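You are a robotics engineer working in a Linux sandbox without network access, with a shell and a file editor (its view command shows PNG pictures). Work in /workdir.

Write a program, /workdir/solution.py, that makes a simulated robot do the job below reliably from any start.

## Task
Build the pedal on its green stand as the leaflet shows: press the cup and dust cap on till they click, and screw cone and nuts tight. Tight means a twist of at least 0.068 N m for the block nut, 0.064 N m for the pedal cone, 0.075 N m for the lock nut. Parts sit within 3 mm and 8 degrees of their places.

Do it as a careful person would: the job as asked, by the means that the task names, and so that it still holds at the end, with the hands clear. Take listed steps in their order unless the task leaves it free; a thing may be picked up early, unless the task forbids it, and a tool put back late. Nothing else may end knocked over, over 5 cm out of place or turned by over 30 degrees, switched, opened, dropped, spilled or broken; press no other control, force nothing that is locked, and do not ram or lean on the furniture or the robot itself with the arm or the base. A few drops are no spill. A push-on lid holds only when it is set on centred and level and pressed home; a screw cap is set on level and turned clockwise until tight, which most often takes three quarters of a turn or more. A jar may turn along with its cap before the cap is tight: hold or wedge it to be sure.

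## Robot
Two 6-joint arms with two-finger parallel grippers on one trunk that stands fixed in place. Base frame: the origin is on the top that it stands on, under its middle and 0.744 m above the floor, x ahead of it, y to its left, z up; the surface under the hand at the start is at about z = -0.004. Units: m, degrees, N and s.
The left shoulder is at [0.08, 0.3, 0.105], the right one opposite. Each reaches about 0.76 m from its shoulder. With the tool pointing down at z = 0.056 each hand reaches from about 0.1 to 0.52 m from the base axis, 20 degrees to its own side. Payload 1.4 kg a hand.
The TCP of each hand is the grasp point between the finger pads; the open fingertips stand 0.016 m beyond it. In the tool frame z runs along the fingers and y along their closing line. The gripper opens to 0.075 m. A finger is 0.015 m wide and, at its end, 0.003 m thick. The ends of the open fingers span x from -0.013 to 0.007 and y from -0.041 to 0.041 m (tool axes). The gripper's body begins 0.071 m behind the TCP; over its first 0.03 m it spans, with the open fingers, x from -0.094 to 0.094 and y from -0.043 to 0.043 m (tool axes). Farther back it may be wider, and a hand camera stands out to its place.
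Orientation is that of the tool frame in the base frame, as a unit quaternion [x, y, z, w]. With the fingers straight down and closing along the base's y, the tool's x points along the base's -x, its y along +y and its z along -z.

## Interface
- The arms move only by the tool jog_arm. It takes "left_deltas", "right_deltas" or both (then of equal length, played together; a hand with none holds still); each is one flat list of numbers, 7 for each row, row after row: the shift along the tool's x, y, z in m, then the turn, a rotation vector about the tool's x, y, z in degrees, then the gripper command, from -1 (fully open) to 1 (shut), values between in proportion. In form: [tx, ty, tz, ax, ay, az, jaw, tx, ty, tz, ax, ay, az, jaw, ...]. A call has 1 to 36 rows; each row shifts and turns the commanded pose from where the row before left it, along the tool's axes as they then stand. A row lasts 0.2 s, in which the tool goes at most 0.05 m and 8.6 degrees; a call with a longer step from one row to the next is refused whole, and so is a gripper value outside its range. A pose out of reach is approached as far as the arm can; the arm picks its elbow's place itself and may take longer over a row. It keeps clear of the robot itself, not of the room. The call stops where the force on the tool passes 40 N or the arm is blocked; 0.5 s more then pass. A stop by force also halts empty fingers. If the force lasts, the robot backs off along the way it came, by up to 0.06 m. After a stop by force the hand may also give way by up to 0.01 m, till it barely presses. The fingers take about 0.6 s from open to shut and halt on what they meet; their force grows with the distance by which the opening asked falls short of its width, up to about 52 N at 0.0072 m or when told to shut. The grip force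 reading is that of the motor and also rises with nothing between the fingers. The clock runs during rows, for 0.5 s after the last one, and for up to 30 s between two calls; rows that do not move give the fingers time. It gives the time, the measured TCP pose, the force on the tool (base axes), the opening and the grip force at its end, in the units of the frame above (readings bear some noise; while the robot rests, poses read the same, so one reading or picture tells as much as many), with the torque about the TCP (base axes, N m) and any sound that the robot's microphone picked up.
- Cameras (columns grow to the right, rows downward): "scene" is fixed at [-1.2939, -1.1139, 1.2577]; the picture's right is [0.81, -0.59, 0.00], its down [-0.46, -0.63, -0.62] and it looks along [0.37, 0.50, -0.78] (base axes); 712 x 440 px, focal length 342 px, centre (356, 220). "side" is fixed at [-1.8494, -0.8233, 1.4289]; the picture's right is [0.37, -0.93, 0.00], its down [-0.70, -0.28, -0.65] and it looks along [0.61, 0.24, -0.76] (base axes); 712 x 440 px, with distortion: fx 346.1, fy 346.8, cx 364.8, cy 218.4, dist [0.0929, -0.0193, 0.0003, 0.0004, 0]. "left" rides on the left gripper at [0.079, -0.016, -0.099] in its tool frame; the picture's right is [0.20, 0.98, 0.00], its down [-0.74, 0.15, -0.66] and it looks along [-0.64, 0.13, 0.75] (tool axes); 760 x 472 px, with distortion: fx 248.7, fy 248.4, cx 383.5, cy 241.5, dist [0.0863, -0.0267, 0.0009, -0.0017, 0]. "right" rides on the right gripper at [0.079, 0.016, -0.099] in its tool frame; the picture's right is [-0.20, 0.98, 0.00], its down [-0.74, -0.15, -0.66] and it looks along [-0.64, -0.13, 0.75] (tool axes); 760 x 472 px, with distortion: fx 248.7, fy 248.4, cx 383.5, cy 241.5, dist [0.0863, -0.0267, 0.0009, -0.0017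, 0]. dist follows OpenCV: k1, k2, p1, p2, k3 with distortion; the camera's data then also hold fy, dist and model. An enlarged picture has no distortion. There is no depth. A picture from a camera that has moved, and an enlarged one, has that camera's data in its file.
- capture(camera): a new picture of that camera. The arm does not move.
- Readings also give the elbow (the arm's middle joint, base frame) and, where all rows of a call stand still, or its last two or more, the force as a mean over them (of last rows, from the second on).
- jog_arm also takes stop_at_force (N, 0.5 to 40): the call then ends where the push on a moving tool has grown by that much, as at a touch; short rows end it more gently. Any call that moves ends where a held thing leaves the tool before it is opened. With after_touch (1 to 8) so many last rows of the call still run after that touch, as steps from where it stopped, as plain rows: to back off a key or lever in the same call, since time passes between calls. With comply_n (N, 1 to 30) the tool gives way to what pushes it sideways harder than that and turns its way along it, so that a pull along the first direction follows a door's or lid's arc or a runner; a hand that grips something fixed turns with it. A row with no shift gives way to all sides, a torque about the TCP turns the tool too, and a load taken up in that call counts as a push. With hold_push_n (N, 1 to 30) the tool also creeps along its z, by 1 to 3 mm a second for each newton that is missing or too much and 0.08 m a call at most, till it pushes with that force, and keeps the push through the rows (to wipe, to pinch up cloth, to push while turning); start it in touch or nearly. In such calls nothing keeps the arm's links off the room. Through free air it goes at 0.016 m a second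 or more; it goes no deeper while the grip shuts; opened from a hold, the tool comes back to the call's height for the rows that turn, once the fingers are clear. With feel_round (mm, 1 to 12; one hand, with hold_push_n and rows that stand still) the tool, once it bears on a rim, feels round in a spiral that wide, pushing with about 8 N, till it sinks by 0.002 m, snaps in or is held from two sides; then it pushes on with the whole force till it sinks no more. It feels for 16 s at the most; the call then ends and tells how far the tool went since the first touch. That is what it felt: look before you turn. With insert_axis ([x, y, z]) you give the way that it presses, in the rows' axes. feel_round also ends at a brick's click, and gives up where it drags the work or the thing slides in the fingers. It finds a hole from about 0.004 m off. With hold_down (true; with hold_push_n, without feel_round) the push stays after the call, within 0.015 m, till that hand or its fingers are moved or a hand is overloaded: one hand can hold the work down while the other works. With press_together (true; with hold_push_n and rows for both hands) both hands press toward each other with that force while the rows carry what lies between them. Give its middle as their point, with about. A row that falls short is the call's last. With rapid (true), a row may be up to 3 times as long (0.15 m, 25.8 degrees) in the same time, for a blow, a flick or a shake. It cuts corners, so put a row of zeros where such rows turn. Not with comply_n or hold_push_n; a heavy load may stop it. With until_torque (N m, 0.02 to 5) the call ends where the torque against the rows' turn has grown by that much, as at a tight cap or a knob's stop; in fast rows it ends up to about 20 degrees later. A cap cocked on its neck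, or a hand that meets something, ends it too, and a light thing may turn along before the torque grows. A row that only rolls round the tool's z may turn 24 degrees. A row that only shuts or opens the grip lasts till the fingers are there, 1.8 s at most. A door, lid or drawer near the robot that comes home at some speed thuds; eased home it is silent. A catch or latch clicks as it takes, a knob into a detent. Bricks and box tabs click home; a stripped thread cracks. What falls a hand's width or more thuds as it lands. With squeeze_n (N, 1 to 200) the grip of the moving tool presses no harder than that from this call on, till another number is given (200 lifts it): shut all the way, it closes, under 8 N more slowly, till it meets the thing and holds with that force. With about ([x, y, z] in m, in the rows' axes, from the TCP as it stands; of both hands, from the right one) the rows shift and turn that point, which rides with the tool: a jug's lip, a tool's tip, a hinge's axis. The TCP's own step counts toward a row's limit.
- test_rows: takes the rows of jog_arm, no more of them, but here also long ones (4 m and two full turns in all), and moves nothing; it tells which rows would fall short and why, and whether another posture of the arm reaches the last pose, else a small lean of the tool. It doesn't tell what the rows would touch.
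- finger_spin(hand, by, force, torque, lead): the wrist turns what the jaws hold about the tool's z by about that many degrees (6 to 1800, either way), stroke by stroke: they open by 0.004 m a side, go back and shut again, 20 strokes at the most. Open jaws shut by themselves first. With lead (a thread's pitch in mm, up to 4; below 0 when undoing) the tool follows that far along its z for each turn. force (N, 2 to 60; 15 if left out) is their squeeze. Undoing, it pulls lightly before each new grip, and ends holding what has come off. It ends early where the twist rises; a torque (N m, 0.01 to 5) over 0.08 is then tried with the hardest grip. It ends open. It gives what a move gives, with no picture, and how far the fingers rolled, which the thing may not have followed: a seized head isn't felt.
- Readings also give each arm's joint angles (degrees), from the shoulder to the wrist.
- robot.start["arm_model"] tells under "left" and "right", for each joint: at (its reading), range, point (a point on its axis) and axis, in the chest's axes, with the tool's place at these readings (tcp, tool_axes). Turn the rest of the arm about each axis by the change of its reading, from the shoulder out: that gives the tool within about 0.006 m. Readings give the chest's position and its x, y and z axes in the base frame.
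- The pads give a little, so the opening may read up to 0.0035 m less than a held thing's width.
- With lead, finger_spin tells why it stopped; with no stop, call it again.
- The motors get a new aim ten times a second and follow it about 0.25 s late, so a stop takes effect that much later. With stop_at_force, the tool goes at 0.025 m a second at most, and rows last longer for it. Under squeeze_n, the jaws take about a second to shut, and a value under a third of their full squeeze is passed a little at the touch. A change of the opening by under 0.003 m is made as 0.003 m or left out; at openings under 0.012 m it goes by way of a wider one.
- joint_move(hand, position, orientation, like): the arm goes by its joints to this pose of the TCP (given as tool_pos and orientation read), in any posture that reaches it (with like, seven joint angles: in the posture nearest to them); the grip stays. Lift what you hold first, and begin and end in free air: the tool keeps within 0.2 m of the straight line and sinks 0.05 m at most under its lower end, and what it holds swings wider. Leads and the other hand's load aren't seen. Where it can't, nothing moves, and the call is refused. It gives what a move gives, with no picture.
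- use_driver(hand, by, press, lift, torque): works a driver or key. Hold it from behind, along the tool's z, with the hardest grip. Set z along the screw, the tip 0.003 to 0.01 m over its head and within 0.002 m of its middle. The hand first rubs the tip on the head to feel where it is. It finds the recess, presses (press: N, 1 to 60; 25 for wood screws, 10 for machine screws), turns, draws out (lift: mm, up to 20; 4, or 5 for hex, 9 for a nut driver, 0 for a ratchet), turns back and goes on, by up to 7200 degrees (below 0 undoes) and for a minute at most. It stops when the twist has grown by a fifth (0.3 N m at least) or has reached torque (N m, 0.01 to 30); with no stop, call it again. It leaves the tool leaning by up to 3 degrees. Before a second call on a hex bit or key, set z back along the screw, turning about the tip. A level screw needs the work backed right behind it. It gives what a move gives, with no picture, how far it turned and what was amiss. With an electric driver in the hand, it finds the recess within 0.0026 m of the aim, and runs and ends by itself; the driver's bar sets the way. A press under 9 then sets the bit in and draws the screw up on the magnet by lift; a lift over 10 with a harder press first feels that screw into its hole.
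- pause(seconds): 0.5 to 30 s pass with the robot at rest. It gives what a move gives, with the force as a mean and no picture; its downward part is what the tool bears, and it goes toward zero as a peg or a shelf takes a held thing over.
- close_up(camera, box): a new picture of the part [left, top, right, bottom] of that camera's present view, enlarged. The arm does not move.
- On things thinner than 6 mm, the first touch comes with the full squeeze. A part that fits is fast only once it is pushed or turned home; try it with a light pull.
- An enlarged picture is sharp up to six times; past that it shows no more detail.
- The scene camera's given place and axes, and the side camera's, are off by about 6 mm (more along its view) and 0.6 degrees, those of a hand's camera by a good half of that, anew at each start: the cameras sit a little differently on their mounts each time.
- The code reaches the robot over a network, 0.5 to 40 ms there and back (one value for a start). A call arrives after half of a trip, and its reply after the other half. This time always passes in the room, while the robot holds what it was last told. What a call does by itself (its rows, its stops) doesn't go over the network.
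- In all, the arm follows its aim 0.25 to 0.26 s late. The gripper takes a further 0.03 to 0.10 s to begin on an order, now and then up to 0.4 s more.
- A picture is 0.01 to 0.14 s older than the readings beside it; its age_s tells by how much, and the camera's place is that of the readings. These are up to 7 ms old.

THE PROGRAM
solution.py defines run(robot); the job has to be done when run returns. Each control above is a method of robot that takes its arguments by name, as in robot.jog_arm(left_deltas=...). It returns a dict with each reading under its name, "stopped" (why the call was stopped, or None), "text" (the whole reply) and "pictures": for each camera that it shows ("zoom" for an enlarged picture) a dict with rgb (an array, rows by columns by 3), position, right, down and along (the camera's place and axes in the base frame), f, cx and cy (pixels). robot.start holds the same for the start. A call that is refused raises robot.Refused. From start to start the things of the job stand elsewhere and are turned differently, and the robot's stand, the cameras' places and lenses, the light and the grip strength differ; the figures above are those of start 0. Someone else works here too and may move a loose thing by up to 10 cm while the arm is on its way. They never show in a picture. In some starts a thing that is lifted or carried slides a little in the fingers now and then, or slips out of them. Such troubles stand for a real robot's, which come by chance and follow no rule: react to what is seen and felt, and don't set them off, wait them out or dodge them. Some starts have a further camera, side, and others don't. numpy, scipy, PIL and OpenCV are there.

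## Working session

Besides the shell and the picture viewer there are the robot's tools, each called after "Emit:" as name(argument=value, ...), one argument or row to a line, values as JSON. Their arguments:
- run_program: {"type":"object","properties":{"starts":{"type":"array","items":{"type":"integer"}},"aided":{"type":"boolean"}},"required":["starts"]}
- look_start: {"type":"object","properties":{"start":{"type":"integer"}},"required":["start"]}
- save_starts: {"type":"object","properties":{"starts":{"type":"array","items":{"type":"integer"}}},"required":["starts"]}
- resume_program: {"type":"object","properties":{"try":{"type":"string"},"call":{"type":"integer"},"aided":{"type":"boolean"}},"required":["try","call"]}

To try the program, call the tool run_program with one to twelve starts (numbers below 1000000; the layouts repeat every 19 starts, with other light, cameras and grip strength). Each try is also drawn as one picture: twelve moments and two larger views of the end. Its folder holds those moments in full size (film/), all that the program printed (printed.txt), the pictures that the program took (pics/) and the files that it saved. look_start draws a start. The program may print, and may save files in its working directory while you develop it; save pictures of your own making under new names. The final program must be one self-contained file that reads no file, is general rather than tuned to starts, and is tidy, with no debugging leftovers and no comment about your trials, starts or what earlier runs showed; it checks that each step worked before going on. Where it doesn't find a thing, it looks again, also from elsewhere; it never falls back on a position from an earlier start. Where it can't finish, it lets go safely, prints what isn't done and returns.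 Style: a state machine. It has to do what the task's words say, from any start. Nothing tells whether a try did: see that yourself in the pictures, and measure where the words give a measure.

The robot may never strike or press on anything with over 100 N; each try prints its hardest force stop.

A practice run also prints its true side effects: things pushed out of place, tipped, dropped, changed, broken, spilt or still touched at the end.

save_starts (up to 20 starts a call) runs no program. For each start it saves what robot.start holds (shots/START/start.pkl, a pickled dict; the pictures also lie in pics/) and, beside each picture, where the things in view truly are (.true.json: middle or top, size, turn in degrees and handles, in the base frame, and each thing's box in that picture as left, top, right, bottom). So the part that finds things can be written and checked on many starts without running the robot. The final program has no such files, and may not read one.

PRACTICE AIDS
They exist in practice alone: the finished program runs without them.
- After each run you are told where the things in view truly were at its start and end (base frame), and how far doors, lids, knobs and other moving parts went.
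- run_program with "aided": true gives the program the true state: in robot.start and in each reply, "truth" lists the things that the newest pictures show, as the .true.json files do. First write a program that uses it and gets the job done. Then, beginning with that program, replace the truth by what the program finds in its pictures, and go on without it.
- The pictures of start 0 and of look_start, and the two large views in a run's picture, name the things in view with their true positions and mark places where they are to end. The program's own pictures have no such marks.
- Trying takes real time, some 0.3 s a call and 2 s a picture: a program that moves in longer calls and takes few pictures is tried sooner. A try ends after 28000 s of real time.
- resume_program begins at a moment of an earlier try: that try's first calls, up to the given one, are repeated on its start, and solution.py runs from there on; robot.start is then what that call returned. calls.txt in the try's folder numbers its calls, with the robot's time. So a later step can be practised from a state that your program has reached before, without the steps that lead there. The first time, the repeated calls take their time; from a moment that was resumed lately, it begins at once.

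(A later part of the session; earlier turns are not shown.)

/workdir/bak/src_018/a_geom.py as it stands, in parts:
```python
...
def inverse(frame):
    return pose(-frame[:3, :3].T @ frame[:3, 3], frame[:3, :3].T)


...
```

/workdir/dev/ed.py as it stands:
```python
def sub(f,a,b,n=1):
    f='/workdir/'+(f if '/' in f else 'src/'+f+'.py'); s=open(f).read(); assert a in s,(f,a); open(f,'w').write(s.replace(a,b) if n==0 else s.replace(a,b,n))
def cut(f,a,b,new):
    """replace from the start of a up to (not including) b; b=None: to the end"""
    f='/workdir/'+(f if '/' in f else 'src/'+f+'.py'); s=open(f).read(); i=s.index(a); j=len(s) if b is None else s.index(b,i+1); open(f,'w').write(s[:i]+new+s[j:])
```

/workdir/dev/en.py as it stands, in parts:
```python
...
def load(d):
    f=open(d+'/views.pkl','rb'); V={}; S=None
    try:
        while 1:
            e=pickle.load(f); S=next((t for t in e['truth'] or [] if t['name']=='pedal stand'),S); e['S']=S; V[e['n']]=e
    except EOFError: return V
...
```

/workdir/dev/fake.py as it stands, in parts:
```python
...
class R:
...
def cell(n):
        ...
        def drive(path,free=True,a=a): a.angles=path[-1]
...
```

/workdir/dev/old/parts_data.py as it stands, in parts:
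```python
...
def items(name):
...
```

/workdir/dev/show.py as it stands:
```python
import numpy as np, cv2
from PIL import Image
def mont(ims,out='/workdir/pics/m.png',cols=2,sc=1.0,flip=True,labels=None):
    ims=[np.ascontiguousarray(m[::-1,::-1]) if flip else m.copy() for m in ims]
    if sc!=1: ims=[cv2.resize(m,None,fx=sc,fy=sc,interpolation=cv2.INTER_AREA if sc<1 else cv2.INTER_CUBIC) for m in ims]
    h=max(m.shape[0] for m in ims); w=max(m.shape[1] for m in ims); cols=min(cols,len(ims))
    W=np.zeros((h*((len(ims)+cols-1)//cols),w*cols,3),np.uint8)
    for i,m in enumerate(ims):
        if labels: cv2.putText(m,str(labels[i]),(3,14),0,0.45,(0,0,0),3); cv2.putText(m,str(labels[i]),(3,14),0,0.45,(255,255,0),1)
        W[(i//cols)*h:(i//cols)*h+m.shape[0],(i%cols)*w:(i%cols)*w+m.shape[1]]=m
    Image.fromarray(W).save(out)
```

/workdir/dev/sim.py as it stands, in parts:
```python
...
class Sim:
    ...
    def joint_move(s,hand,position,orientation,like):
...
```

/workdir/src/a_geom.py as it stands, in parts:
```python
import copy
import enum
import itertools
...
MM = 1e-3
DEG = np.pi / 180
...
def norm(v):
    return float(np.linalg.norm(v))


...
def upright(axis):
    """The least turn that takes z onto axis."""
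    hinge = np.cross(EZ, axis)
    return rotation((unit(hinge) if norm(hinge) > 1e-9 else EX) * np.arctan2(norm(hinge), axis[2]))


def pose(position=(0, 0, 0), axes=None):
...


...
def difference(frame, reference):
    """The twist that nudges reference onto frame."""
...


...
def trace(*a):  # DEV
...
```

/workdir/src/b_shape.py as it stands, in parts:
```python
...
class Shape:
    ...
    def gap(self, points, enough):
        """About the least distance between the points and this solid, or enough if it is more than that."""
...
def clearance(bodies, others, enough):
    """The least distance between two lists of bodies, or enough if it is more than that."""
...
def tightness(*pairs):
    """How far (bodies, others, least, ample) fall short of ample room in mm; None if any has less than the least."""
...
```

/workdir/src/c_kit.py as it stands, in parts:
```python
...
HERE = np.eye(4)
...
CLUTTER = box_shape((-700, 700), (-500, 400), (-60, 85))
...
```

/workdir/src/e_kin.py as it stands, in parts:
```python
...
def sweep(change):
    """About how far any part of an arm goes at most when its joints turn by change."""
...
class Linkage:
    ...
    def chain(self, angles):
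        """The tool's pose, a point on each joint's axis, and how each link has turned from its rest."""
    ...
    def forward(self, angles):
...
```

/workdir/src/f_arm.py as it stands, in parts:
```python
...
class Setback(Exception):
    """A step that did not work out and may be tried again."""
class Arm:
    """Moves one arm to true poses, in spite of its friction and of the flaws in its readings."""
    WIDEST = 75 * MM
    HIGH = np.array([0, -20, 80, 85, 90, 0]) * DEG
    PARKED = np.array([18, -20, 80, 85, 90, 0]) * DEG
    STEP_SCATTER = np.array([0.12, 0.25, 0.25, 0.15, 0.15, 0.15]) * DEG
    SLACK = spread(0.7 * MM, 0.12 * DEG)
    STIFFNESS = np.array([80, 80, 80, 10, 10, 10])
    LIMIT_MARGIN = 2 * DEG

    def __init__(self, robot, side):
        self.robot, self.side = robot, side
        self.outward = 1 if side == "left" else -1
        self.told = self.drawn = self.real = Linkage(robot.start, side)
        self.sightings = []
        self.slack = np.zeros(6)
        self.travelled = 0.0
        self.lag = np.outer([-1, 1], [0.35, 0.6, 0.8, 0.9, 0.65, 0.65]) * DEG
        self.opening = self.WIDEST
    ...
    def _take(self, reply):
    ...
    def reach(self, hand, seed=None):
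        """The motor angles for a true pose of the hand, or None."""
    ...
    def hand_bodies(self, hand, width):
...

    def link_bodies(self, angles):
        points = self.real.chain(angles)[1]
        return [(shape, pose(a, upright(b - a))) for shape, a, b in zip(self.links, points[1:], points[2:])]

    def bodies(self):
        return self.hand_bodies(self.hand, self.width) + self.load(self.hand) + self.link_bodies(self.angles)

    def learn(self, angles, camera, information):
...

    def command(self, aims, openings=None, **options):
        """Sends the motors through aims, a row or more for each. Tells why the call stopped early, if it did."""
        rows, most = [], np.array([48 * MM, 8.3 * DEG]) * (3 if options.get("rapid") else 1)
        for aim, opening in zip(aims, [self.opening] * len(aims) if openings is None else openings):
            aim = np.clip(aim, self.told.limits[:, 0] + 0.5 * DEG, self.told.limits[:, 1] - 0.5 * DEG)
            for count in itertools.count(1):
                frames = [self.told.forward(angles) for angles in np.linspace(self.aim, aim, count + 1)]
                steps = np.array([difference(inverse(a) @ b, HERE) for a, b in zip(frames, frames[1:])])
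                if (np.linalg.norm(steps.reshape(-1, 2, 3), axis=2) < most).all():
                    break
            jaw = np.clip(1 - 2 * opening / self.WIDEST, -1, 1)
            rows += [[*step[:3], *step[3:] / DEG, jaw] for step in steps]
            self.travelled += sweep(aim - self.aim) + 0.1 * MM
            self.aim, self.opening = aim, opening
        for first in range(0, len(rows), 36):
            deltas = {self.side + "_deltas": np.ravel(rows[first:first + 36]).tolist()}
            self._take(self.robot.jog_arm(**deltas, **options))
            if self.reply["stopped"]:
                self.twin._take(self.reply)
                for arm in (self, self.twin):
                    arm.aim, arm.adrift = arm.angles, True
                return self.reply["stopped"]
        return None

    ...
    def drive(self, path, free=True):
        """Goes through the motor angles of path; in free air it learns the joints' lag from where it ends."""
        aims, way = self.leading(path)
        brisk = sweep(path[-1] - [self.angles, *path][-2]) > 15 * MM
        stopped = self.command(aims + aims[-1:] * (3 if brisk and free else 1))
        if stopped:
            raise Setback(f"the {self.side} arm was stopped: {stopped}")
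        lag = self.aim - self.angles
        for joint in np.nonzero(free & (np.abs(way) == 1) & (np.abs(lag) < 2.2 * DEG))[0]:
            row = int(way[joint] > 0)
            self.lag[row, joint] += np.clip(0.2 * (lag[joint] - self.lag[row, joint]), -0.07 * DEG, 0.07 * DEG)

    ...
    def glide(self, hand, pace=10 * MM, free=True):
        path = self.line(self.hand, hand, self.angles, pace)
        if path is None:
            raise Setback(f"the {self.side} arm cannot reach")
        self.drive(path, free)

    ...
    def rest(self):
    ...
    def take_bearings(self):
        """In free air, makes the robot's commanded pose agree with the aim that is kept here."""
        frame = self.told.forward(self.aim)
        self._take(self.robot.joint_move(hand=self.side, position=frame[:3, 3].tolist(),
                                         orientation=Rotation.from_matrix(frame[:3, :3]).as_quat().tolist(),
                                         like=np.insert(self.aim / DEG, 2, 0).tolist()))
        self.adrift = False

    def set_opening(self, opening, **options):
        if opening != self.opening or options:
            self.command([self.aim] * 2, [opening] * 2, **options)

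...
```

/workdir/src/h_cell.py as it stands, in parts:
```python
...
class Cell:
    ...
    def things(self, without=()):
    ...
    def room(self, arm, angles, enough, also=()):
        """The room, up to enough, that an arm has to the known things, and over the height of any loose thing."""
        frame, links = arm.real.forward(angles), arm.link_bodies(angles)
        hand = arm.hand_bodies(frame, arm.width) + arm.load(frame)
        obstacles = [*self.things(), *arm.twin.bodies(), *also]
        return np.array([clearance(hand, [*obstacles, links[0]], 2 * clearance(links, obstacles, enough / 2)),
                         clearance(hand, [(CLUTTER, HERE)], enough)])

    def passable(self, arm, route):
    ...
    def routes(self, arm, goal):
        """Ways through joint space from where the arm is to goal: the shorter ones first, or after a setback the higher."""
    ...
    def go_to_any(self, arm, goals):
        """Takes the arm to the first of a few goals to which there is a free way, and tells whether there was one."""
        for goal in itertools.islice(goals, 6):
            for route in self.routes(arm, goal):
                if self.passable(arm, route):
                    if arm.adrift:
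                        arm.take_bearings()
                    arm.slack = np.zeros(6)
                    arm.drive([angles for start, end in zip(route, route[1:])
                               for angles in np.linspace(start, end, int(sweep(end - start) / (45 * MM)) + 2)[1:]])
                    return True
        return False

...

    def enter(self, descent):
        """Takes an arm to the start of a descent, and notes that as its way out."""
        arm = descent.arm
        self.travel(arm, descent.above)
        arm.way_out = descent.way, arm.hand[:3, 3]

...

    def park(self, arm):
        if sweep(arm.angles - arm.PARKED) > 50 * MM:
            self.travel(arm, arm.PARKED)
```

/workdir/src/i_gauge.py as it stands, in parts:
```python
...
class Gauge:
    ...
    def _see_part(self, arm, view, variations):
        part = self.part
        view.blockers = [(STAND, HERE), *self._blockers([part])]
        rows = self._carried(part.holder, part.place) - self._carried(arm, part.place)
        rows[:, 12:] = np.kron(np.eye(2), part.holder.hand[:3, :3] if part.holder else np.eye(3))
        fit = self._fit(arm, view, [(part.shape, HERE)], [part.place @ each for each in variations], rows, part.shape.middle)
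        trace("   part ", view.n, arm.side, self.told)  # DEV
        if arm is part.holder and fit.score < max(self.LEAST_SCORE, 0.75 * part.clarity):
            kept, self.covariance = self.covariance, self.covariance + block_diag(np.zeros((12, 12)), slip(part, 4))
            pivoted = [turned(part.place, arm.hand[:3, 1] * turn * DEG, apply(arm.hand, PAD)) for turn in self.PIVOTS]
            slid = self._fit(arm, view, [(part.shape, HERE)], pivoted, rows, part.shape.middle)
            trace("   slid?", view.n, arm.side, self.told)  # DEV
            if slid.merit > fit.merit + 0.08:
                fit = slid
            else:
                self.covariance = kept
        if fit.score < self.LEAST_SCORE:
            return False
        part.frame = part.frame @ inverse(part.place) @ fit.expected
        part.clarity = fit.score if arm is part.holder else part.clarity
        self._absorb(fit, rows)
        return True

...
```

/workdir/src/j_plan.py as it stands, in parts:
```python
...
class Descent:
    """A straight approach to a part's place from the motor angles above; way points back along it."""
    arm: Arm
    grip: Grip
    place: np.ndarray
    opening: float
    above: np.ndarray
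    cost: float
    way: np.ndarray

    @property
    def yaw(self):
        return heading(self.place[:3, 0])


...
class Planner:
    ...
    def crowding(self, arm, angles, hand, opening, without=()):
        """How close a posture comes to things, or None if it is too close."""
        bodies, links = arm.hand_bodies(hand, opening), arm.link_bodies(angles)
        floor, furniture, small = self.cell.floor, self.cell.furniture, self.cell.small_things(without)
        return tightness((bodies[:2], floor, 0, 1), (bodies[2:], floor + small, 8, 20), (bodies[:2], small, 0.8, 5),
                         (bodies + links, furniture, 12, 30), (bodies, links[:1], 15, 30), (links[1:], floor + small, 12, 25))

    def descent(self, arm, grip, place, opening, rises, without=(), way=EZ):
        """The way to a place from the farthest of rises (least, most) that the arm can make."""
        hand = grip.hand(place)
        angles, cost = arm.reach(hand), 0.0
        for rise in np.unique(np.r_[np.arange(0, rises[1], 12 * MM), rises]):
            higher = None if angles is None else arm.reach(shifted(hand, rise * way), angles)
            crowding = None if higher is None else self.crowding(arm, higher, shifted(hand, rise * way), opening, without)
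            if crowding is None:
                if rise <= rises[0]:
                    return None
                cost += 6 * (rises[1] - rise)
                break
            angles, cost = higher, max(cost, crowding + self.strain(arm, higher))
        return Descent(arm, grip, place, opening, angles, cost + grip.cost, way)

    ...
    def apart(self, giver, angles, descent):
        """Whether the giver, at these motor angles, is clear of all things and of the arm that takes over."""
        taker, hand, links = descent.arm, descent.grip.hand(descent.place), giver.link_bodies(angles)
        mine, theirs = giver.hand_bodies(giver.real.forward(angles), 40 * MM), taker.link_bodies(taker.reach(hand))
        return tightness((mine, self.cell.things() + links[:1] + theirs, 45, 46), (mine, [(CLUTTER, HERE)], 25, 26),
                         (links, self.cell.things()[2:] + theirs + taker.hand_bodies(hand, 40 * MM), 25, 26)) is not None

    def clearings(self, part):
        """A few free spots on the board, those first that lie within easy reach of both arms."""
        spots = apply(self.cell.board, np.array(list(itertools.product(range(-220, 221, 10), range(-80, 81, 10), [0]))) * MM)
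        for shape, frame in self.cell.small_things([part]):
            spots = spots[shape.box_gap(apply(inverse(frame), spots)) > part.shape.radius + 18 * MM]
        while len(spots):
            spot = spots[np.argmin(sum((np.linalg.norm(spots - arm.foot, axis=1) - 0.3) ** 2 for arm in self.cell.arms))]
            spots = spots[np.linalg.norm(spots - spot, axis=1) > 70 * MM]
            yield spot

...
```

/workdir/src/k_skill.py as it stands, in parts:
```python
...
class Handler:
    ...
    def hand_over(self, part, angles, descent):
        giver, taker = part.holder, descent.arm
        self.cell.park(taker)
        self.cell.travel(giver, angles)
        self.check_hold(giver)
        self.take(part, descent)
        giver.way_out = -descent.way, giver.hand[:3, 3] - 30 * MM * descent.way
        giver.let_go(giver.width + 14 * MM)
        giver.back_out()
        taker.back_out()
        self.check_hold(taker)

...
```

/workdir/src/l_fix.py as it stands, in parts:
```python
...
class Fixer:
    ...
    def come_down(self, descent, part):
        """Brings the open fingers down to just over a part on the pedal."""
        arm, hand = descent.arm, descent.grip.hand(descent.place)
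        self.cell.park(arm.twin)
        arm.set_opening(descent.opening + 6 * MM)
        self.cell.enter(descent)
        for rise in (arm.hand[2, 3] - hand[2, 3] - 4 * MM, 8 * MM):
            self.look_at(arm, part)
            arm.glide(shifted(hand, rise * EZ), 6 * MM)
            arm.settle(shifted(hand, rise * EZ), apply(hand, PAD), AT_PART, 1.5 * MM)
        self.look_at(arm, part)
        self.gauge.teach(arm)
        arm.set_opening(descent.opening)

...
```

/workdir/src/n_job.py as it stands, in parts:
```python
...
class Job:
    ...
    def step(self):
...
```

```bash
cd /workdir/dev && cat t8.py; head -c 1500 ../runs/020_start0/log.txt; ls ../runs/020_start0; cat t20.py | head -30; sed -n 1,200p sim.py | cut -c1-220
```

```text
"""finder on the stored surveys of run 009: wide views + whatever close-up was taken from the same posture"""
from common import *
import fake,m_search
m_search.trace=print
for s in map(int,sys.argv[1:]):
    V=views(f'009_start{s}'); c=fake.cell(s); T=[(p.kind,apply(p.frame,p.shape.middle),p.frame[2,2]) for p in c.parts]
    for p in c.parts: p.frame=None
    F=Finder(c)
    for e in V:
        if e['tag']!='survey' or e['pic']['f']>270: continue
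        arm=c.arms[e['side']=='right']; w=view(e); w.blockers+=[(STAND,HERE)]+c.furniture
        same=[x for x in V if norm(x['frame'][:3,3]-e['frame'][:3,3])<.002 and x['pic']['f']>270]
        for patch,whole in F.patches(arm,w,4.3):
            g=on_level(w,np.argwhere(patch)[:,::-1],8*MM); spot=g.mean(0)
            if not whole or norm(np.ptp(g,axis=0))>.22 or norm(spot-w.eye)>.38: continue
            near=min(T,key=lambda t:norm(w.project(t[1])-w.project(spot))); true=near[0].name[:7]+'%d'%(np.arccos(np.clip(near[2],-1,1))/DEG) if norm(w.project(near[1])-w.project(spot))<(45 if near[0] is BARREL else 16) else '-'
            Z=[x for x in same if Camera({**x['pic'],'rgb':w.rgb},x['frame']).sees(g,15).all()]
            if not Z: print(s,e['n'],true,'no zoom'); continue
            x=max(Z,key=lambda x:x['pic']['f']); v=view(x); v.blockers+=[(STAND,HERE)]+c.furniture; F.told=[]
            sure,kind,frame=F.identify(arm,w,patch,v,spot); R=sorted(F.told)[::-1]
            if true!='-' or sure>.9: print(s,x['n'],'f%d'%x['pic']['f'],true,'|',R[0][1] if R else '',R[1][1].split('(')[0] if len(R)>1 else '')
clock: 3.1
left_tool_pos: [0.2659, 0.2318, 0.3107]
left_orientation: [0.144, 0.939, -0.057, 0.307]
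left_wrist_force: [0.5, 1.9, 2.6]
left_mean force: [0.66, 1.53, 3.06]
left_ft_torque: [-0.15, -0.08, 0.03]
left_gripper_width: 0.0751
left_grip_force: 0.0
left_joint angles: [17.5, -20.0, 0.0, 79.2, 84.4, 88.9, 0.4]
left_elbow: [-0.0072, 0.3211, 0.3531]
right_tool_pos: [0.2658, -0.2325, 0.3084]
right_orientation: [-0.154, 0.938, 0.052, 0.307]
right_wrist_force: [1.0, -1.7, 0.3]
right_mean force: [-0.14, -1.54, -0.64]
right_ft_torque: [0.04, -0.11, 0.13]
right_gripper_width: 0.0751
right_grip_force: 0.0
right_joint angles: [17.7, -20.2, 0.0, 80.0, 84.0, 89.2, -0.7]
right_elbow: [-0.008, -0.322, 0.3529]
right joints allow a turn about the tool's z of: [130.0, -130.0]
chest position: [-0.0, -0.0003, 0.105]
chest axes: [[1.0, 0.0, 0.0], [0.0, 1.0, 0.0], [0.0, 0.0, 1.0]]
['stopped', 'text', 'clock', 'left_tool_pos', 'left_orientation', 'left_wrist_force', 'left_mean force', 'left_ft_torque', 'left_gripper_width', 'left_grip_force', 'left_joint angles', 'left_elbow', 'right_tool_pos', 'right_orientation', 'right_wrist_force', 'right_mean force', 'right_ft_torque', 'right_gripper_width', 'right_grip_force', 'right_joint angles', 'right_elbow', "right joints allow a turn about the tool's z of", 'chest position', 'chest axes', 'truth', 'pictures']
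clock: 6.7
left_tool_pos: [0.2659, 0.2318, 0.3107]
left_orientation: [0.144, 0.939, -0.057, 0.307]
left_wrist_force: [0.9, 0.2, 2.7]
left_ft_tcalls.txt
film
film.png
log.txt
pics
printed.txt
solution.py
tests.pkl
from common import *
import re
out,start=pickle.load(open('../runs/020_start0/tests.pkl','rb'))
class Rb: pass
r=Rb(); r.start=start; L,R=Arm(r,'left'),Arm(r,'right')
NAMES=['f','f','palm','cam','up','fore','wr']
def B(arm,a,w): return arm.hand_bodies(arm.told.forward(a),w)+arm.link_bodies(a)
def gaps(o,a):
    l,rr=B(L,o['twin'],o['w'][1]),B(R,a,o['w'][0]); G={}
    for i,x in enumerate(rr):
        for nm,y in list(zip(NAMES,l))+[('POLE',(POLE,HERE))]+[('OWNup',rr[4])]*(i in(0,1,2,3,6))+[('OWNfore',rr[5])]*(i in(2,3)):
            g=clearance([x],[y],.12); k=NAMES[i]+'-'+nm
            if g<.12: G[k]=min(G.get(k,1e3),round(g/MM))
    return sorted(G.items(),key=lambda kv:kv[1])
if __name__=='__main__':
  ok={}; rows=[]
  for o in out:
    t=o['reply']['text']; m=re.search(r'\(row (\d+): ([^;]*);',t); k=int(m[1]) if m else 37
    if m: a=o['path'][k]; rows.append((m[2][-12:],' '.join('%s %d'%kv for kv in gaps(o,a)[:3]),(a/DEG).round(0),(R.told.forward(a)[:3,3]/MM).round(0)))
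    for a in o['path'][max(k-2,0):k]:
        for n,g in gaps(o,a): ok[n]=min(ok.get(n,999),g)
  for w in sorted(set(r[0] for r in rows)):
    S=[r for r in rows if r[0]==w]; print(w,len(S))
    if 'other' in w: print(' | '.join(sorted(' '.join(r[1].split()[:4]) for r in S)))
    else:
        for r in S[::max(1,len(S)//12)]: print('  ',*r[1:])
  print('least when ok',sorted(ok.items(),key=lambda kv:kv[1]))
"""stand-in robot: sim.py N [seed] [trouble] -> runs solution.py (built with rec) in /tmp/sim_N"""
from fake import *
from scipy.spatial import ConvexHull
COL={BARREL:(200,205,215),BLOCK:(48,45,45),PLATE:(205,205,210),NUT:(215,200,90),CUP:(190,195,205),CAGE:(215,215,225),CONE:(60,60,66),WASHER:(200,95,60),LOCK_NUT:(200,205,215),CAP:(200,205,215)}
HOLES={BARREL:[(6.63,0,0),(6.63,80,0)],BLOCK:[(2.86,0,0),(2.86,80,0)],PLATE:[(r,z,x) for r,x in((2.9,-26),(6.85,0),(2.9,26)) for z in(.15,2.35)],NUT:[(2.76,0,0),(2.76,6.9,0)],CUP:[(4.9,0,0)],CAGE:[(4.5,1.65,0),(4.5,2.35,
_F={}
def faces(shape):
    if id(shape) not in _F:
        out=[]
        for h in shape.pieces:
            for eq in np.unique(h.equations.round(5),axis=0):
                P=h.points[np.abs(h.points@eq[:3]+eq[3])<3e-5]
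                if len(P)<3: continue
                L=(P-P.mean(0))@upright(eq[:3]); out.append((P[np.argsort(np.arctan2(L[:,1],L[:,0]))],eq[:3],1))
        for k,H in HOLES.items():
            if k.shape is shape:
                for r,z,x in H:
                    s=1 if z*MM>shape.middle[2] else -1
                    out.append((np.array([r*level(a)+(x,0,z+.05*s) for a in np.arange(24)*np.pi/12])*MM,EZ*s,.35))
        _F[id(shape)]=out,np.array([f[0][0] for f in out]),np.array([f[1] for f in out])
    return _F[id(shape)]
def render(bodies,cam,f,cx,cy,W,H):
    im=np.zeros((H,W,3),np.uint8); im[:]=(80,105,105); zb=np.zeros((H,W),np.float32); back=inverse(cam); light=unit([.45,-.6,.65])
    U=((np.arange(W)-cx)/f).astype(np.float32); V=((np.arange(H)-cy)/f).astype(np.float32)
    for shape,F,col in bodies:
        T=back@F; m=apply(T,shape.middle); r=shape.radius
        if m[2]<-r or m[0]-U[-1]*m[2]>r*np.hypot(1,U[-1]) or U[0]*m[2]-m[0]>r*np.hypot(1,U[0]) or m[1]-V[-1]*m[2]>r*np.hypot(1,V[-1]) or V[0]*m[2]-m[1]>r*np.hypot(1,V[0]): continue
        fs,P0,N=faces(shape); Nc=N@T[:3,:3].T; D=(apply(T,P0)*Nc).sum(1)
        for i in np.nonzero(D<-1e-6)[0]:
            P=apply(T,fs[i][0])
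            if P[:,2].min()<.01:
                Q=[]
                for a,b in zip(P,np.roll(P,-1,0)):
                    if a[2]>=.01: Q.append(a)
                    if (a[2]<.01)!=(b[2]<.01): Q.append(a+(b-a)*(.01-a[2])/(b[2]-a[2]))
                if len(Q)<3: continue
                P=np.array(Q)
            px=P[:,:2]/P[:,2:]*f+(cx,cy); x0,y0=np.maximum(np.floor(px.min(0)),0).astype(int); x1,y1=np.minimum(np.ceil(px.max(0))+1,(W,H)).astype(int)
            if x1<=x0 or y1<=y0: continue
            mask=np.zeros((y1-y0,x1-x0),np.uint8); cv2.fillConvexPoly(mask,np.round((px-(x0,y0))*16).astype(np.int32),1,8,4)
            n=(Nc[i]/D[i]).astype(np.float32); w=np.minimum(n[0]*U[x0:x1]+(n[1]*V[y0:y1]+n[2])[:,None],np.float32(1/P[:,2].min()))
            sel=(mask>0)&(w>zb[y0:y1,x0:x1]); np.copyto(zb[y0:y1,x0:x1],w,where=sel)
            im[y0:y1,x0:x1][sel]=np.clip(np.array(col)*fs[i][2]*(.72+.42*(F[:3,:3]@N[i])@light),0,255)
    return im
class Thing:
    def __init__(s,kind,F): s.kind,s.F,s.on,s.hold,s.fast,s.tight=kind,F,None,{},False,False
class Sim:
    class Refused(Exception): pass
    def __init__(s,n,seed,trouble):
        s.start=R(n).start; s.base,s.leaflet,F=layout(n); s.things=[Thing(st.kind,f) for st,f in zip(STEPS,F)]; s.rng=r=np.random.default_rng(seed); s.clock=0; s.trouble=trouble; s.n=0; s.A={}; s.heard=None; s.events=0
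        s.noise=r.normal(0,2,(472,760,3)).astype(np.float32); s.maps=None
        for side in('left','right'):
            a=Arm(s,side); fl=r.multivariate_normal(np.zeros(42),a.told.likely_flaws()).reshape(7,6)*.8; fl[0]*=(.05,.05,.05,.5,.5,.6); fl[6]*=.3
            a.real=a.told.bent(fl,s.base); a.mount0=pose(a.told_eye,a.mount[:3,:3]); a.mount=nudged(a.mount,r.normal(0,1,6)*np.repeat([2*MM,.25*DEG],3)); a.cmd=a.told.forward(a.angles); a.sq=50; a.tz=0; s.A[side]=a
        s.dead=np.array([.45,.7,.9,1,.8,.8])*DEG
    def reply(s,stopped=None):
        r=dict(stopped=stopped,clock=s.clock,text='',pictures={})
        if s.heard: r['heard'],s.heard=s.heard,None
        for k,a in s.A.items():
            T=a.told.forward(a.angles)
            r.update({k+'_tool_pos':T[:3,3].round(4),k+'_orientation':Rotation.from_matrix(T[:3,:3]).as_quat().round(3),k+'_joint angles':np.insert(a.angles/DEG,2,0).round(1),k+'_gripper_width':round(a.width,4),k+'_grip_
        return r
    def axis_of(s,t):
        low=apply(t.F,[(0,0,0),(0,0,t.kind.height)]); low=low[low[:,2].argmin()]
        return next((st for st in STEPS if st.kind is t.kind and abs(t.F[2,2])>.9 and norm(low[:2]-(st.x*MM,0))<.0045 and .04<low[2]<st.mouths[-1]*MM+.001),None)
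    def fall(s,t):
        st=s.axis_of(t)
        if st: t.on=st; t.F=st.frame(st.rest*MM,0 if t.kind is PLATE else heading(t.F[:3,0])+s.rng.normal(0,.02)); return
        m=apply(t.F,t.kind.shape.middle); tilt=np.degrees(np.arccos(np.clip(abs(t.F[2,2]) if t.kind.reversible else t.F[2,2],-1,1))); tilt=min(t.kind.rests,key=lambda x:abs(x-tilt))
        if m[2]>.09: s.heard='thud'; tilt=s.rng.choice(t.kind.rests)
        while m[2]>.09 and (abs(m[0])<.09 and abs(m[1])<.075 or abs(m[0])>.33 or not -.2<m[1]<.09): m[:2]=m[:2]*.9+s.rng.normal(0,.03,2)
        k=2 if tilt%180 else 0; A=max(t.kind.attitudes(tilt,2*DEG),key=lambda A:np.cos((heading(A[:3,k])-heading(t.F[:3,k]))*((1+t.kind.reversible) if k else t.kind.folds)))
        t.F=shifted(A,(m[0],m[1],0 if (np.abs(m[:2])<BOARD_HALF).all() else TABLE_LEVEL)); trace('SIM fell',t.kind.name,m.round(3),tilt)
    def row(s,k,opening):
        a=s.A[k]; aim=a.told.solve(a.cmd,a.aim); before=a.hand
        if aim is not None: a.aim=aim
        d=a.aim-a.angles; mv=np.abs(d)>s.dead; a.angles=np.where(mv,a.aim-np.sign(d)*(s.dead-np.abs(s.rng.normal(0,.12,6))*DEG),a.angles); H=a.hand; s.clock+=.2; a.tz=0
        held=next((t for t in s.things if k in t.hold),None)
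        if held and opening>a.width+.001:
            del held.hold[k]
            if not held.hold and not held.on: s.fall(held)
            held=None
        if not held:
            old,a.width=a.width,opening
            for t in s.things:
                T=inverse(H)@t.F
                if opening<old and norm(apply(T,t.kind.shape.middle))<.08:
                    G=np.array([(x,y,z) for x,z in((-4,15.5),(1,15.5),(6,15.5),(1,13),(1,10.6),(6,11),(-4,10),(-8,10),(3,9),(-2,12),(3,12),(-1,9),(1,6)) for y in np.arange(-20,20,.25)])*MM; Q=apply(inverse(T),G)
                    ins=np.any([(Q@h[:,:3].T+h[:,3]).max(1)<.0002 for h in t.kind.shape.hulls],0); y=G[ins,1]
                    if len(y)>1 and np.ptp(y)>opening+.001:
                        a.width=np.ptp(y)-.0008; t.z0=H[2,3]; t.hold[k]=shifted(T,-EY*(y.max()+y.min())/2)
                        if np.abs(y).max()>old/2+.001: trace('SIM finger hit',t.kind.name,y.min(),y.max(),old)
                if t.on and t.kind is CAP and opening<.002 and not t.fast and norm(apply(H,TIP_CORNERS[1])-(0,0,.16))<.007: t.fast=True; t.F=t.on.frame(); s.heard='snap'
        elif held.on:
            st=held.on; z,yaw=held.F[2,3],heading(held.F[:3,0])
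            if H[2,3]>held.z0+.006 and not held.fast and z>st.rest*MM-.0005: held.on=None
            elif st.fixing=='screw':
                turn=wrap(heading(H[:3,1])-heading(before[:3,1]))
                if z>st.seat*MM: held.F=st.frame(z+turn/2/np.pi*MM,yaw+turn)
                else: a.tz=.0055*a.sq; held.tight|=a.sq>20
            elif st.fixing=='press' and H[2,3]<held.z0-.009 and not held.fast: held.fast=True; held.F=st.frame(); s.heard='snap'
        elif len(held.hold)==1:
            if s.trouble and norm(H[:3,3]-before[:3,3])>.015:
                u=s.rng.random()
                if u<.012: trace('SIM slide',held.kind.name); held.hold[k]=turned(shifted(held.hold[k],-H[2,:3]*(1,0,1)*.002),EY*s.rng.normal(0,.12),PAD)
                if u>.993: held.hold.clear(); s.fall(held); a.width=opening; return 'the held thing left the tool'
            held.F=H@held.hold[k]
        if s.trouble and s.events<2 and s.clock>400 and s.rng.random()<.0005:
            loose=[t for t in s.things if t.kind in(BLOCK,CUP,CAP) and not t.on and not t.hold]
            if loose:
                t=loose[0]
                for _ in range(99):
                    F=shifted(t.F,.07*level(s.rng.uniform(0,7)))
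                    if (np.abs(F[:2,3])<BOARD_HALF-.02).all()==(np.abs(t.F[:2,3])<BOARD_HALF).all() and F[1,3]<.1 and clearance([(t.kind.shape,shifted(F,EZ*.003))],[(BOARD,HERE)],.01)>0 and clearance([(t.kind.shape,F)],[
    def jog_arm(s,left_deltas=None,right_deltas=None,squeeze_n=None,rapid=False):
        k='left' if left_deltas else 'right'; a=s.A[k]; rows=np.reshape(left_deltas or right_deltas,(-1,7)); a.sq=squeeze_n or a.sq; s.clock+=.5
        if len(rows)>36 or np.linalg.norm(rows[:,:3],axis=1).max()>.05 or np.linalg.norm(rows[:,3:6],axis=1).max()>8.6 or np.abs(rows[:,6]).max()>1 or not np.isfinite(rows).all(): raise s.Refused('rows')
        json.dumps([left_deltas,right_deltas,squeeze_n])
        for r in rows:
            a.cmd=a.cmd@pose(r[:3],rotation(r[3:6]*DEG)); stop=s.row(k,(1-r[6])/2*.075)
            if stop:
                for b in s.A.values(): b.cmd=b.told.forward(b.angles)
                return s.reply(stop)
        return s.reply()
    def joint_move(s,hand,position,orientation,like):
        a=s.A[hand]; a.cmd=pose(position,Rotation.from_quat(orientation).as_matrix()); s.row(hand,0 if any(hand in t.hold for t in s.things) else a.width); s.clock+=.5; return s.reply()
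    def pause(s,seconds): s.clock+=seconds; return s.reply()
    def scene(s,k):
        B=[(TABLE,HERE,(135,98,72)),(BOARD,HERE,(172,150,115)),(STAND,HERE,(175,180,185)),(GREEN,HERE,(50,100,70)),(LEAFLET,s.leaflet,(215,205,195)),(POLE,s.base,(40,40,40))]+[(t.kind.shape,t.F,COL[t.kind]) for t in s.th
        for j,a in s.A.items():
            B+=[(sh,F,(52,48,46)) for sh,F in a.hand_bodies(a.hand,a.width)[:3+(j!=k)]+(a.link_bodies(a.angles) if j!=k else [])]
        return B
    def picture(s,k,im,name,**lens):
        a=s.A[k]; C=a.told.forward(a.angles)@a.mount0; s.n+=1
        im=np.clip(cv2.GaussianBlur(im,(0,0),.7)+s.noise,0,255).astype(np.uint8); cv2.imwrite('pics/%04d.jpg'%s.n,im[:,:,::-1])
        return dict(text='',stopped=None,pictures={name:dict(rgb=im,position=C[:3,3],right=C[:3,0],down=C[:3,1],along=C[:3,2],**lens)})
    def capture(s,camera):
        a=s.A[camera]; L=a.lens
        if s.maps is None:
            r=Camera(L,HERE).rays(np.stack(np.meshgrid(np.arange(760.),np.arange(472.)),-1).reshape(-1,2)); s.maps=(r[:,:2]/r[:,2:]*400+(640,420)).reshape(472,760,2).astype(np.float32)
        im=cv2.remap(cv2.GaussianBlur(render(s.scene(camera),a.hand@a.mount,400,640,420,1280,840),(0,0),.6),s.maps,None,cv2.INTER_LINEAR)
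        return s.picture(camera,im,camera,**{q:L[q] for q in('f','fy','cx','cy','dist')})
    def close_up(s,camera,box):
        a=s.A[camera]; L=a.lens; z=760/(box[2]-box[0]); f,cx,cy=L['f']*z,(L['cx']-box[0])*z,(L['cy']-box[1])*z
        if not(0<=box[0]<box[2]<=760 and 0<=box[1]<box[3]<=472): raise s.Refused('box')
        return s.picture(camera,render(s.scene(camera),a.hand@a.mount,f,cx-.5,cy-.5,760,472),'zoom',f=f,cx=cx,cy=cy)
GREEN=Shape(9).prism(rectangle(54.75,39.75),2.5,18.65).lathe([(16.05,18.6),(16.05,34.15)]).prism(rectangle(4.95,11.75,29),18.6,52.65).prism(rectangle(4.95,11.75,-29),18.6,52.65)
if __name__=='__main__':
    n,seed,trouble=([int(x) for x in sys.argv[1:]]+[0,0])[:3]; d=f'/workdir/runs/sim{n}'; os.system(f'rm -rf {d}; mkdir -p {d}/pics'); os.chdir(d)
    import importlib.util
    spec=importlib.util.spec_from_file_location('solution','/workdir/solution.py'); m=sys.modules['solution']=importlib.util.module_from_spec(spec); spec.loader.exec_module(m)
    s=Sim(n,seed,trouble); t=time.time(); m.run(s); print('clock',s.clock,'wall',time.time()-t,[(t.kind.name,round(t.F[2,3]/MM,1),t.fast or t.tight) for t in s.things])
```

```bash
cd /workdir/dev && python3 - <<'E'
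import pickle
out,start=pickle.load(open('../runs/020_start0/tests.pkl','rb'))
seen=set()
for o in out:
    r={k:v for k,v in o['reply'].items() if k not in('truth','pictures','text')}
    key=(tuple(r),str(list(r.values())[1])[:3] if len(r)>1 else '')[0]
    if key not in seen: seen.add(key); print(str(r)[:700]); print('  TEXT',o['reply']['text'][:200])
E
```

```text
{'stopped': None, 'every row is in reach': ''}
  TEXT every row is in reach
{'stopped': None, 'right hand would fall short': "row 26, 27, 28, 29, 30, 31, 32, 33, 34, 35, 36 (row 26: the arm would meet the robot's body; short by 0.008 m and 2.0 degrees; no clear posture reaches the last pose from here)"}
  TEXT right hand would fall short: row 26, 27, 28, 29, 30, 31, 32, 33, 34, 35, 36 (row 26: the arm would meet the robot's body; short by 0.008 m and 2.0 degrees; no clear posture reaches the last pose from 
```

```bash
cd /workdir/dev && cat > /tmp/e.py <<'E'
from ed import *
# ---- arm
sub('f_arm','''    def link_bodies(self, angles):
        points = self.real.chain(angles)[1]
        return [(shape, pose(a, upright(b - a))) for shape, a, b in zip(self.links, points[1:], points[2:])]

    def bodies(self):
        return self.hand_bodies(self.hand, self.width) + self.load(self.hand) + self.link_bodies(self.angles)
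''','''    def link_bodies(self, angles, linkage=None):
        points = (linkage or self.real).chain(angles)[1]
        return [(shape, pose(a, upright(b - a))) for shape, a, b in zip(self.links, points[1:], points[2:])]

    def bodies(self, angles=None):
        hand, angles = (self.hand, self.angles) if angles is None else (self.real.forward(angles), angles)
        return self.hand_bodies(hand, self.width) + self.link_bodies(angles) + self.load(hand)

    def told_gap(self, angles, twin_angles, enough):
        """The gap between the arms as the robot itself reckons it. It cuts short any move that would close this gap."""
        return clearance(*(arm.hand_bodies(arm.told.forward(at), 0)[2:] + arm.link_bodies(at, arm.told)
                           for arm, at in ((self, angles), (self.twin, twin_angles))), enough)
''')
sub('f_arm','''        lag = self.aim - self.angles
        for joint''','''        if free and np.abs(self.aim - self.angles).max() > self.MOST_LAG:
            self.rest()
            if np.abs(self.aim - self.angles).max() > self.MOST_LAG:
                trace("  short", self.aim / DEG, self.angles / DEG)  # DEV
                self.aim, self.adrift = self.angles, True
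                raise Setback(f"the {self.side} arm has fallen short")
        lag = self.aim - self.angles
        for joint''')
sub('f_arm','''    LIMIT_MARGIN = 2 * DEG
''','''    LIMIT_MARGIN = 2 * DEG
    MOST_LAG = 3.5 * DEG
''')
sub('f_arm','''    def command(self, aims''','''    def steps(self, path):
        """The shifts and turns, in the tool's axes, that take the commanded pose along the motor angles of path."""
        frames = [self.told.forward(angles) for angles in (self.aim, *path)]
        return np.array([difference(inverse(a) @ b, HERE) for a, b in itertools.pairwise(frames)]) / np.repeat([1, DEG], 3)

    def allows(self, path):
        """Whether the robot would follow the path without giving way to its own body."""
        steps = self.steps(path[::-1][::len(path) // 36 + 1][::-1])
        rows = np.c_[steps, np.zeros(len(steps))].ravel().tolist()
        text = self.robot.test_rows(**{self.side + "_deltas": rows})["text"]  # DEV
        if "every row" not in text: trace("  !! test_rows", text[-200:], path[-1] / DEG)  # DEV
        return "would meet" not in text  # DEV
        return "would meet" not in self.robot.test_rows(**{self.side + "_deltas": rows})["text"]

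    def command(self, aims''')
sub('f_arm','''        rows, most = [], np.array([48 * MM, 8.3 * DEG]) * (3 if options.get("rapid") else 1)
''','''        rows = []
''')
sub('f_arm','''                frames = [self.told.forward(angles) for angles in np.linspace(self.aim, aim, count + 1)]
                steps = np.array([difference(inverse(a) @ b, HERE) for a, b in zip(frames, frames[1:])])
                if (np.linalg.norm(steps.reshape(-1, 2, 3), axis=2) < most).all():
''','''                steps = self.steps(np.linspace(self.aim, aim, count + 1)[1:])
                if (np.linalg.norm(steps.reshape(-1, 2, 3), axis=2) < (48 * MM, 8.3)).all():
''')
sub('f_arm','''[[*step[:3], *step[3:] / DEG, jaw] for step in steps]''','''[[*step, jaw] for step in steps]''')
sub('f_arm','''        if path is None:
            raise Setback(f"the {self.side} arm cannot reach")''','''        if path is None or free and sweep(path[-1] - self.angles) > 25 * MM and not self.allows(path):
            raise Setback(f"the {self.side} arm cannot reach")''')
cut('f_arm','''        frame = self.told.forward(self.aim)
''','''    def set_opening''','''        if self.adrift:
            frame = self.told.forward(self.aim)
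            with contextlib.suppress(self.robot.Refused):
                self._take(self.robot.joint_move(hand=self.side, position=frame[:3, 3].tolist(),
                                                 orientation=Rotation.from_matrix(frame[:3, :3]).as_quat().tolist(),
                                                 like=np.insert(self.aim / DEG, 2, 0).tolist()))
                self.adrift = False

''')
sub('a_geom','import copy\n','import contextlib\nimport copy\n')
# ---- cell
sub('h_cell','''        return np.array([clearance(hand, [*obstacles, links[0]], 2 * clearance(links, obstacles, enough / 2)),
                         clearance(hand, [(CLUTTER, HERE)], enough)])
''','''        half = clearance(links, obstacles, arm.told_gap(angles, arm.twin.angles, enough / 2))
        return np.array([clearance(hand, [*obstacles, links[0]], 2 * half), clearance(hand, [(CLUTTER, HERE)], enough)])
''')
cut('h_cell','''                if self.passable(arm, route):
''','''        return False

    def travel''','''                path = [angles for start, end in itertools.pairwise(route)
                        for angles in np.linspace(start, end, int(sweep(end - start) / (45 * MM)) + 2)[1:]]
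                if arm.allows(path):
                    arm.take_bearings()
                    arm.slack = np.zeros(6)
                    arm.drive(path)
                    arm.take_bearings()
                    return True
''')
sub('h_cell','''            for route in self.routes(arm, goal):
''','''            for route in itertools.islice((route for route in self.routes(arm, goal) if self.passable(arm, route)), 5):
''')
cut('h_cell','''    def park(self, arm):''',None,'''    def park(self, arm, twin_postures=()):
        """Puts an arm up, and swings it aside if the other arm needs the room in one of its postures to come."""
        worker = [body for angles in twin_postures for body in arm.twin.bodies(angles)]
        goals = [np.r_[swing * DEG, arm.PARKED[1:]] for swing in (0, -25, -50, 45, 70)]
        goals = [arm.PARKED, *(goal for goal in goals if clearance(arm.bodies(goal), self.furniture, 50 * MM) >= 50 * MM)]
        goals.sort(key=lambda goal: -clearance(arm.bodies(goal), worker, 80 * MM))
        if sweep(arm.angles - goals[0]) > 50 * MM and not self.go_to_any(arm, goals):
            raise Setback(f"the {arm.side} arm has no free way")
''')
# ---- planner
sub('j_plan','''    """A straight approach to a part's place from the motor angles above; way points back along it."""''',
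 '''    """A straight approach to a part's place, from the motor angles above to those below; way points back along it."""''')
sub('j_plan','''    above: np.ndarray
    cost: float
    way: np.ndarray
''','''    above: np.ndarray
    below: np.ndarray
    cost: float
    way: np.ndarray
''')
sub('j_plan','''        angles, cost = arm.reach(hand), 0.0
''','''        angles = below = arm.reach(hand)
        cost = 0.0
''')
sub('j_plan','opening, angles, cost + grip.cost','opening, angles, below, cost + grip.cost')
sub('j_plan','''(bodies, links[:1], 15, 30), (links[1:], floor + small, 12, 25))''','''(bodies, links[:1], 15, 30), (links[1:], floor + small, 12, 25),
                         (bodies + links[1:], arm.twin.link_bodies(arm.PARKED)[:1], 30, 70))''')
cut('j_plan','''        mine, theirs = giver.hand_bodies(giver.real''','''    def clearings''','''        mine, theirs = giver.hand_bodies(giver.real.forward(angles), 40 * MM), taker.link_bodies(descent.below)
        tight = tightness((mine, self.cell.things() + links[:1] + theirs, 45, 46), (mine, [(CLUTTER, HERE)], 25, 26),
                          (links, self.cell.things()[2:] + theirs + taker.hand_bodies(hand, 40 * MM), 25, 26))
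        return tight is not None and all(giver.told_gap(angles, at, 10 * MM) >= 10 * MM for at in (descent.below, descent.above))

''')
sub('h_cell','''    def enter(self, descent):''','''    def make_room(self, descent):
        self.park(descent.arm.twin, [descent.above, descent.below])

    def enter(self, descent):''')
sub('k_skill','self.cell.park(arm.twin)\n        self.take','self.cell.make_room(descent)\n        self.take')
sub('k_skill','self.cell.park(arm.twin)\n        self.cell.enter','self.cell.make_room(descent)\n        self.cell.enter',0)
sub('k_skill','self.cell.park(taker)','self.cell.park(taker, [angles])')
sub('l_fix','self.cell.park(arm.twin)','self.cell.make_room(descent)')
sub('dev/sim.py','''    def pause(''','''    def test_rows(s,**k): json.dumps(k); assert len(list(k.values())[0])<=36*7; return dict(text='every row is in reach',stopped=None)
    def pause(''')
E
PYTHONPATH=. python3 /tmp/e.py; grep -n "rapid" ../src/*.py; grep -n "bodies()" ../src/*.py | head; python3 -c "
from common import *
import fake
c=fake.cell(0); print(c.arms[0].real.limits/DEG)"
```

```text
../src/h_cell.py:57:        obstacles = [*self.things(), *arm.twin.bodies(), *also]
../src/h_cell.py:124:        blockers = [body for body in self.things(without) + arm.twin.bodies() if body[0] not in without]
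../src/h_cell.py:191:            if not self.go_to_any(arm, self.viewpoints(arm, self.STAND_POINTS, cost, self.furniture + arm.twin.bodies())):
../src/h_cell.py:222:            blockers = self.furniture + arm.twin.bodies()
[[-148.  173.]
 [ -88.  118.]
 [   2.  175.]
 [ -88.   88.]
 [   2.  178.]
 [-118.  118.]]
```

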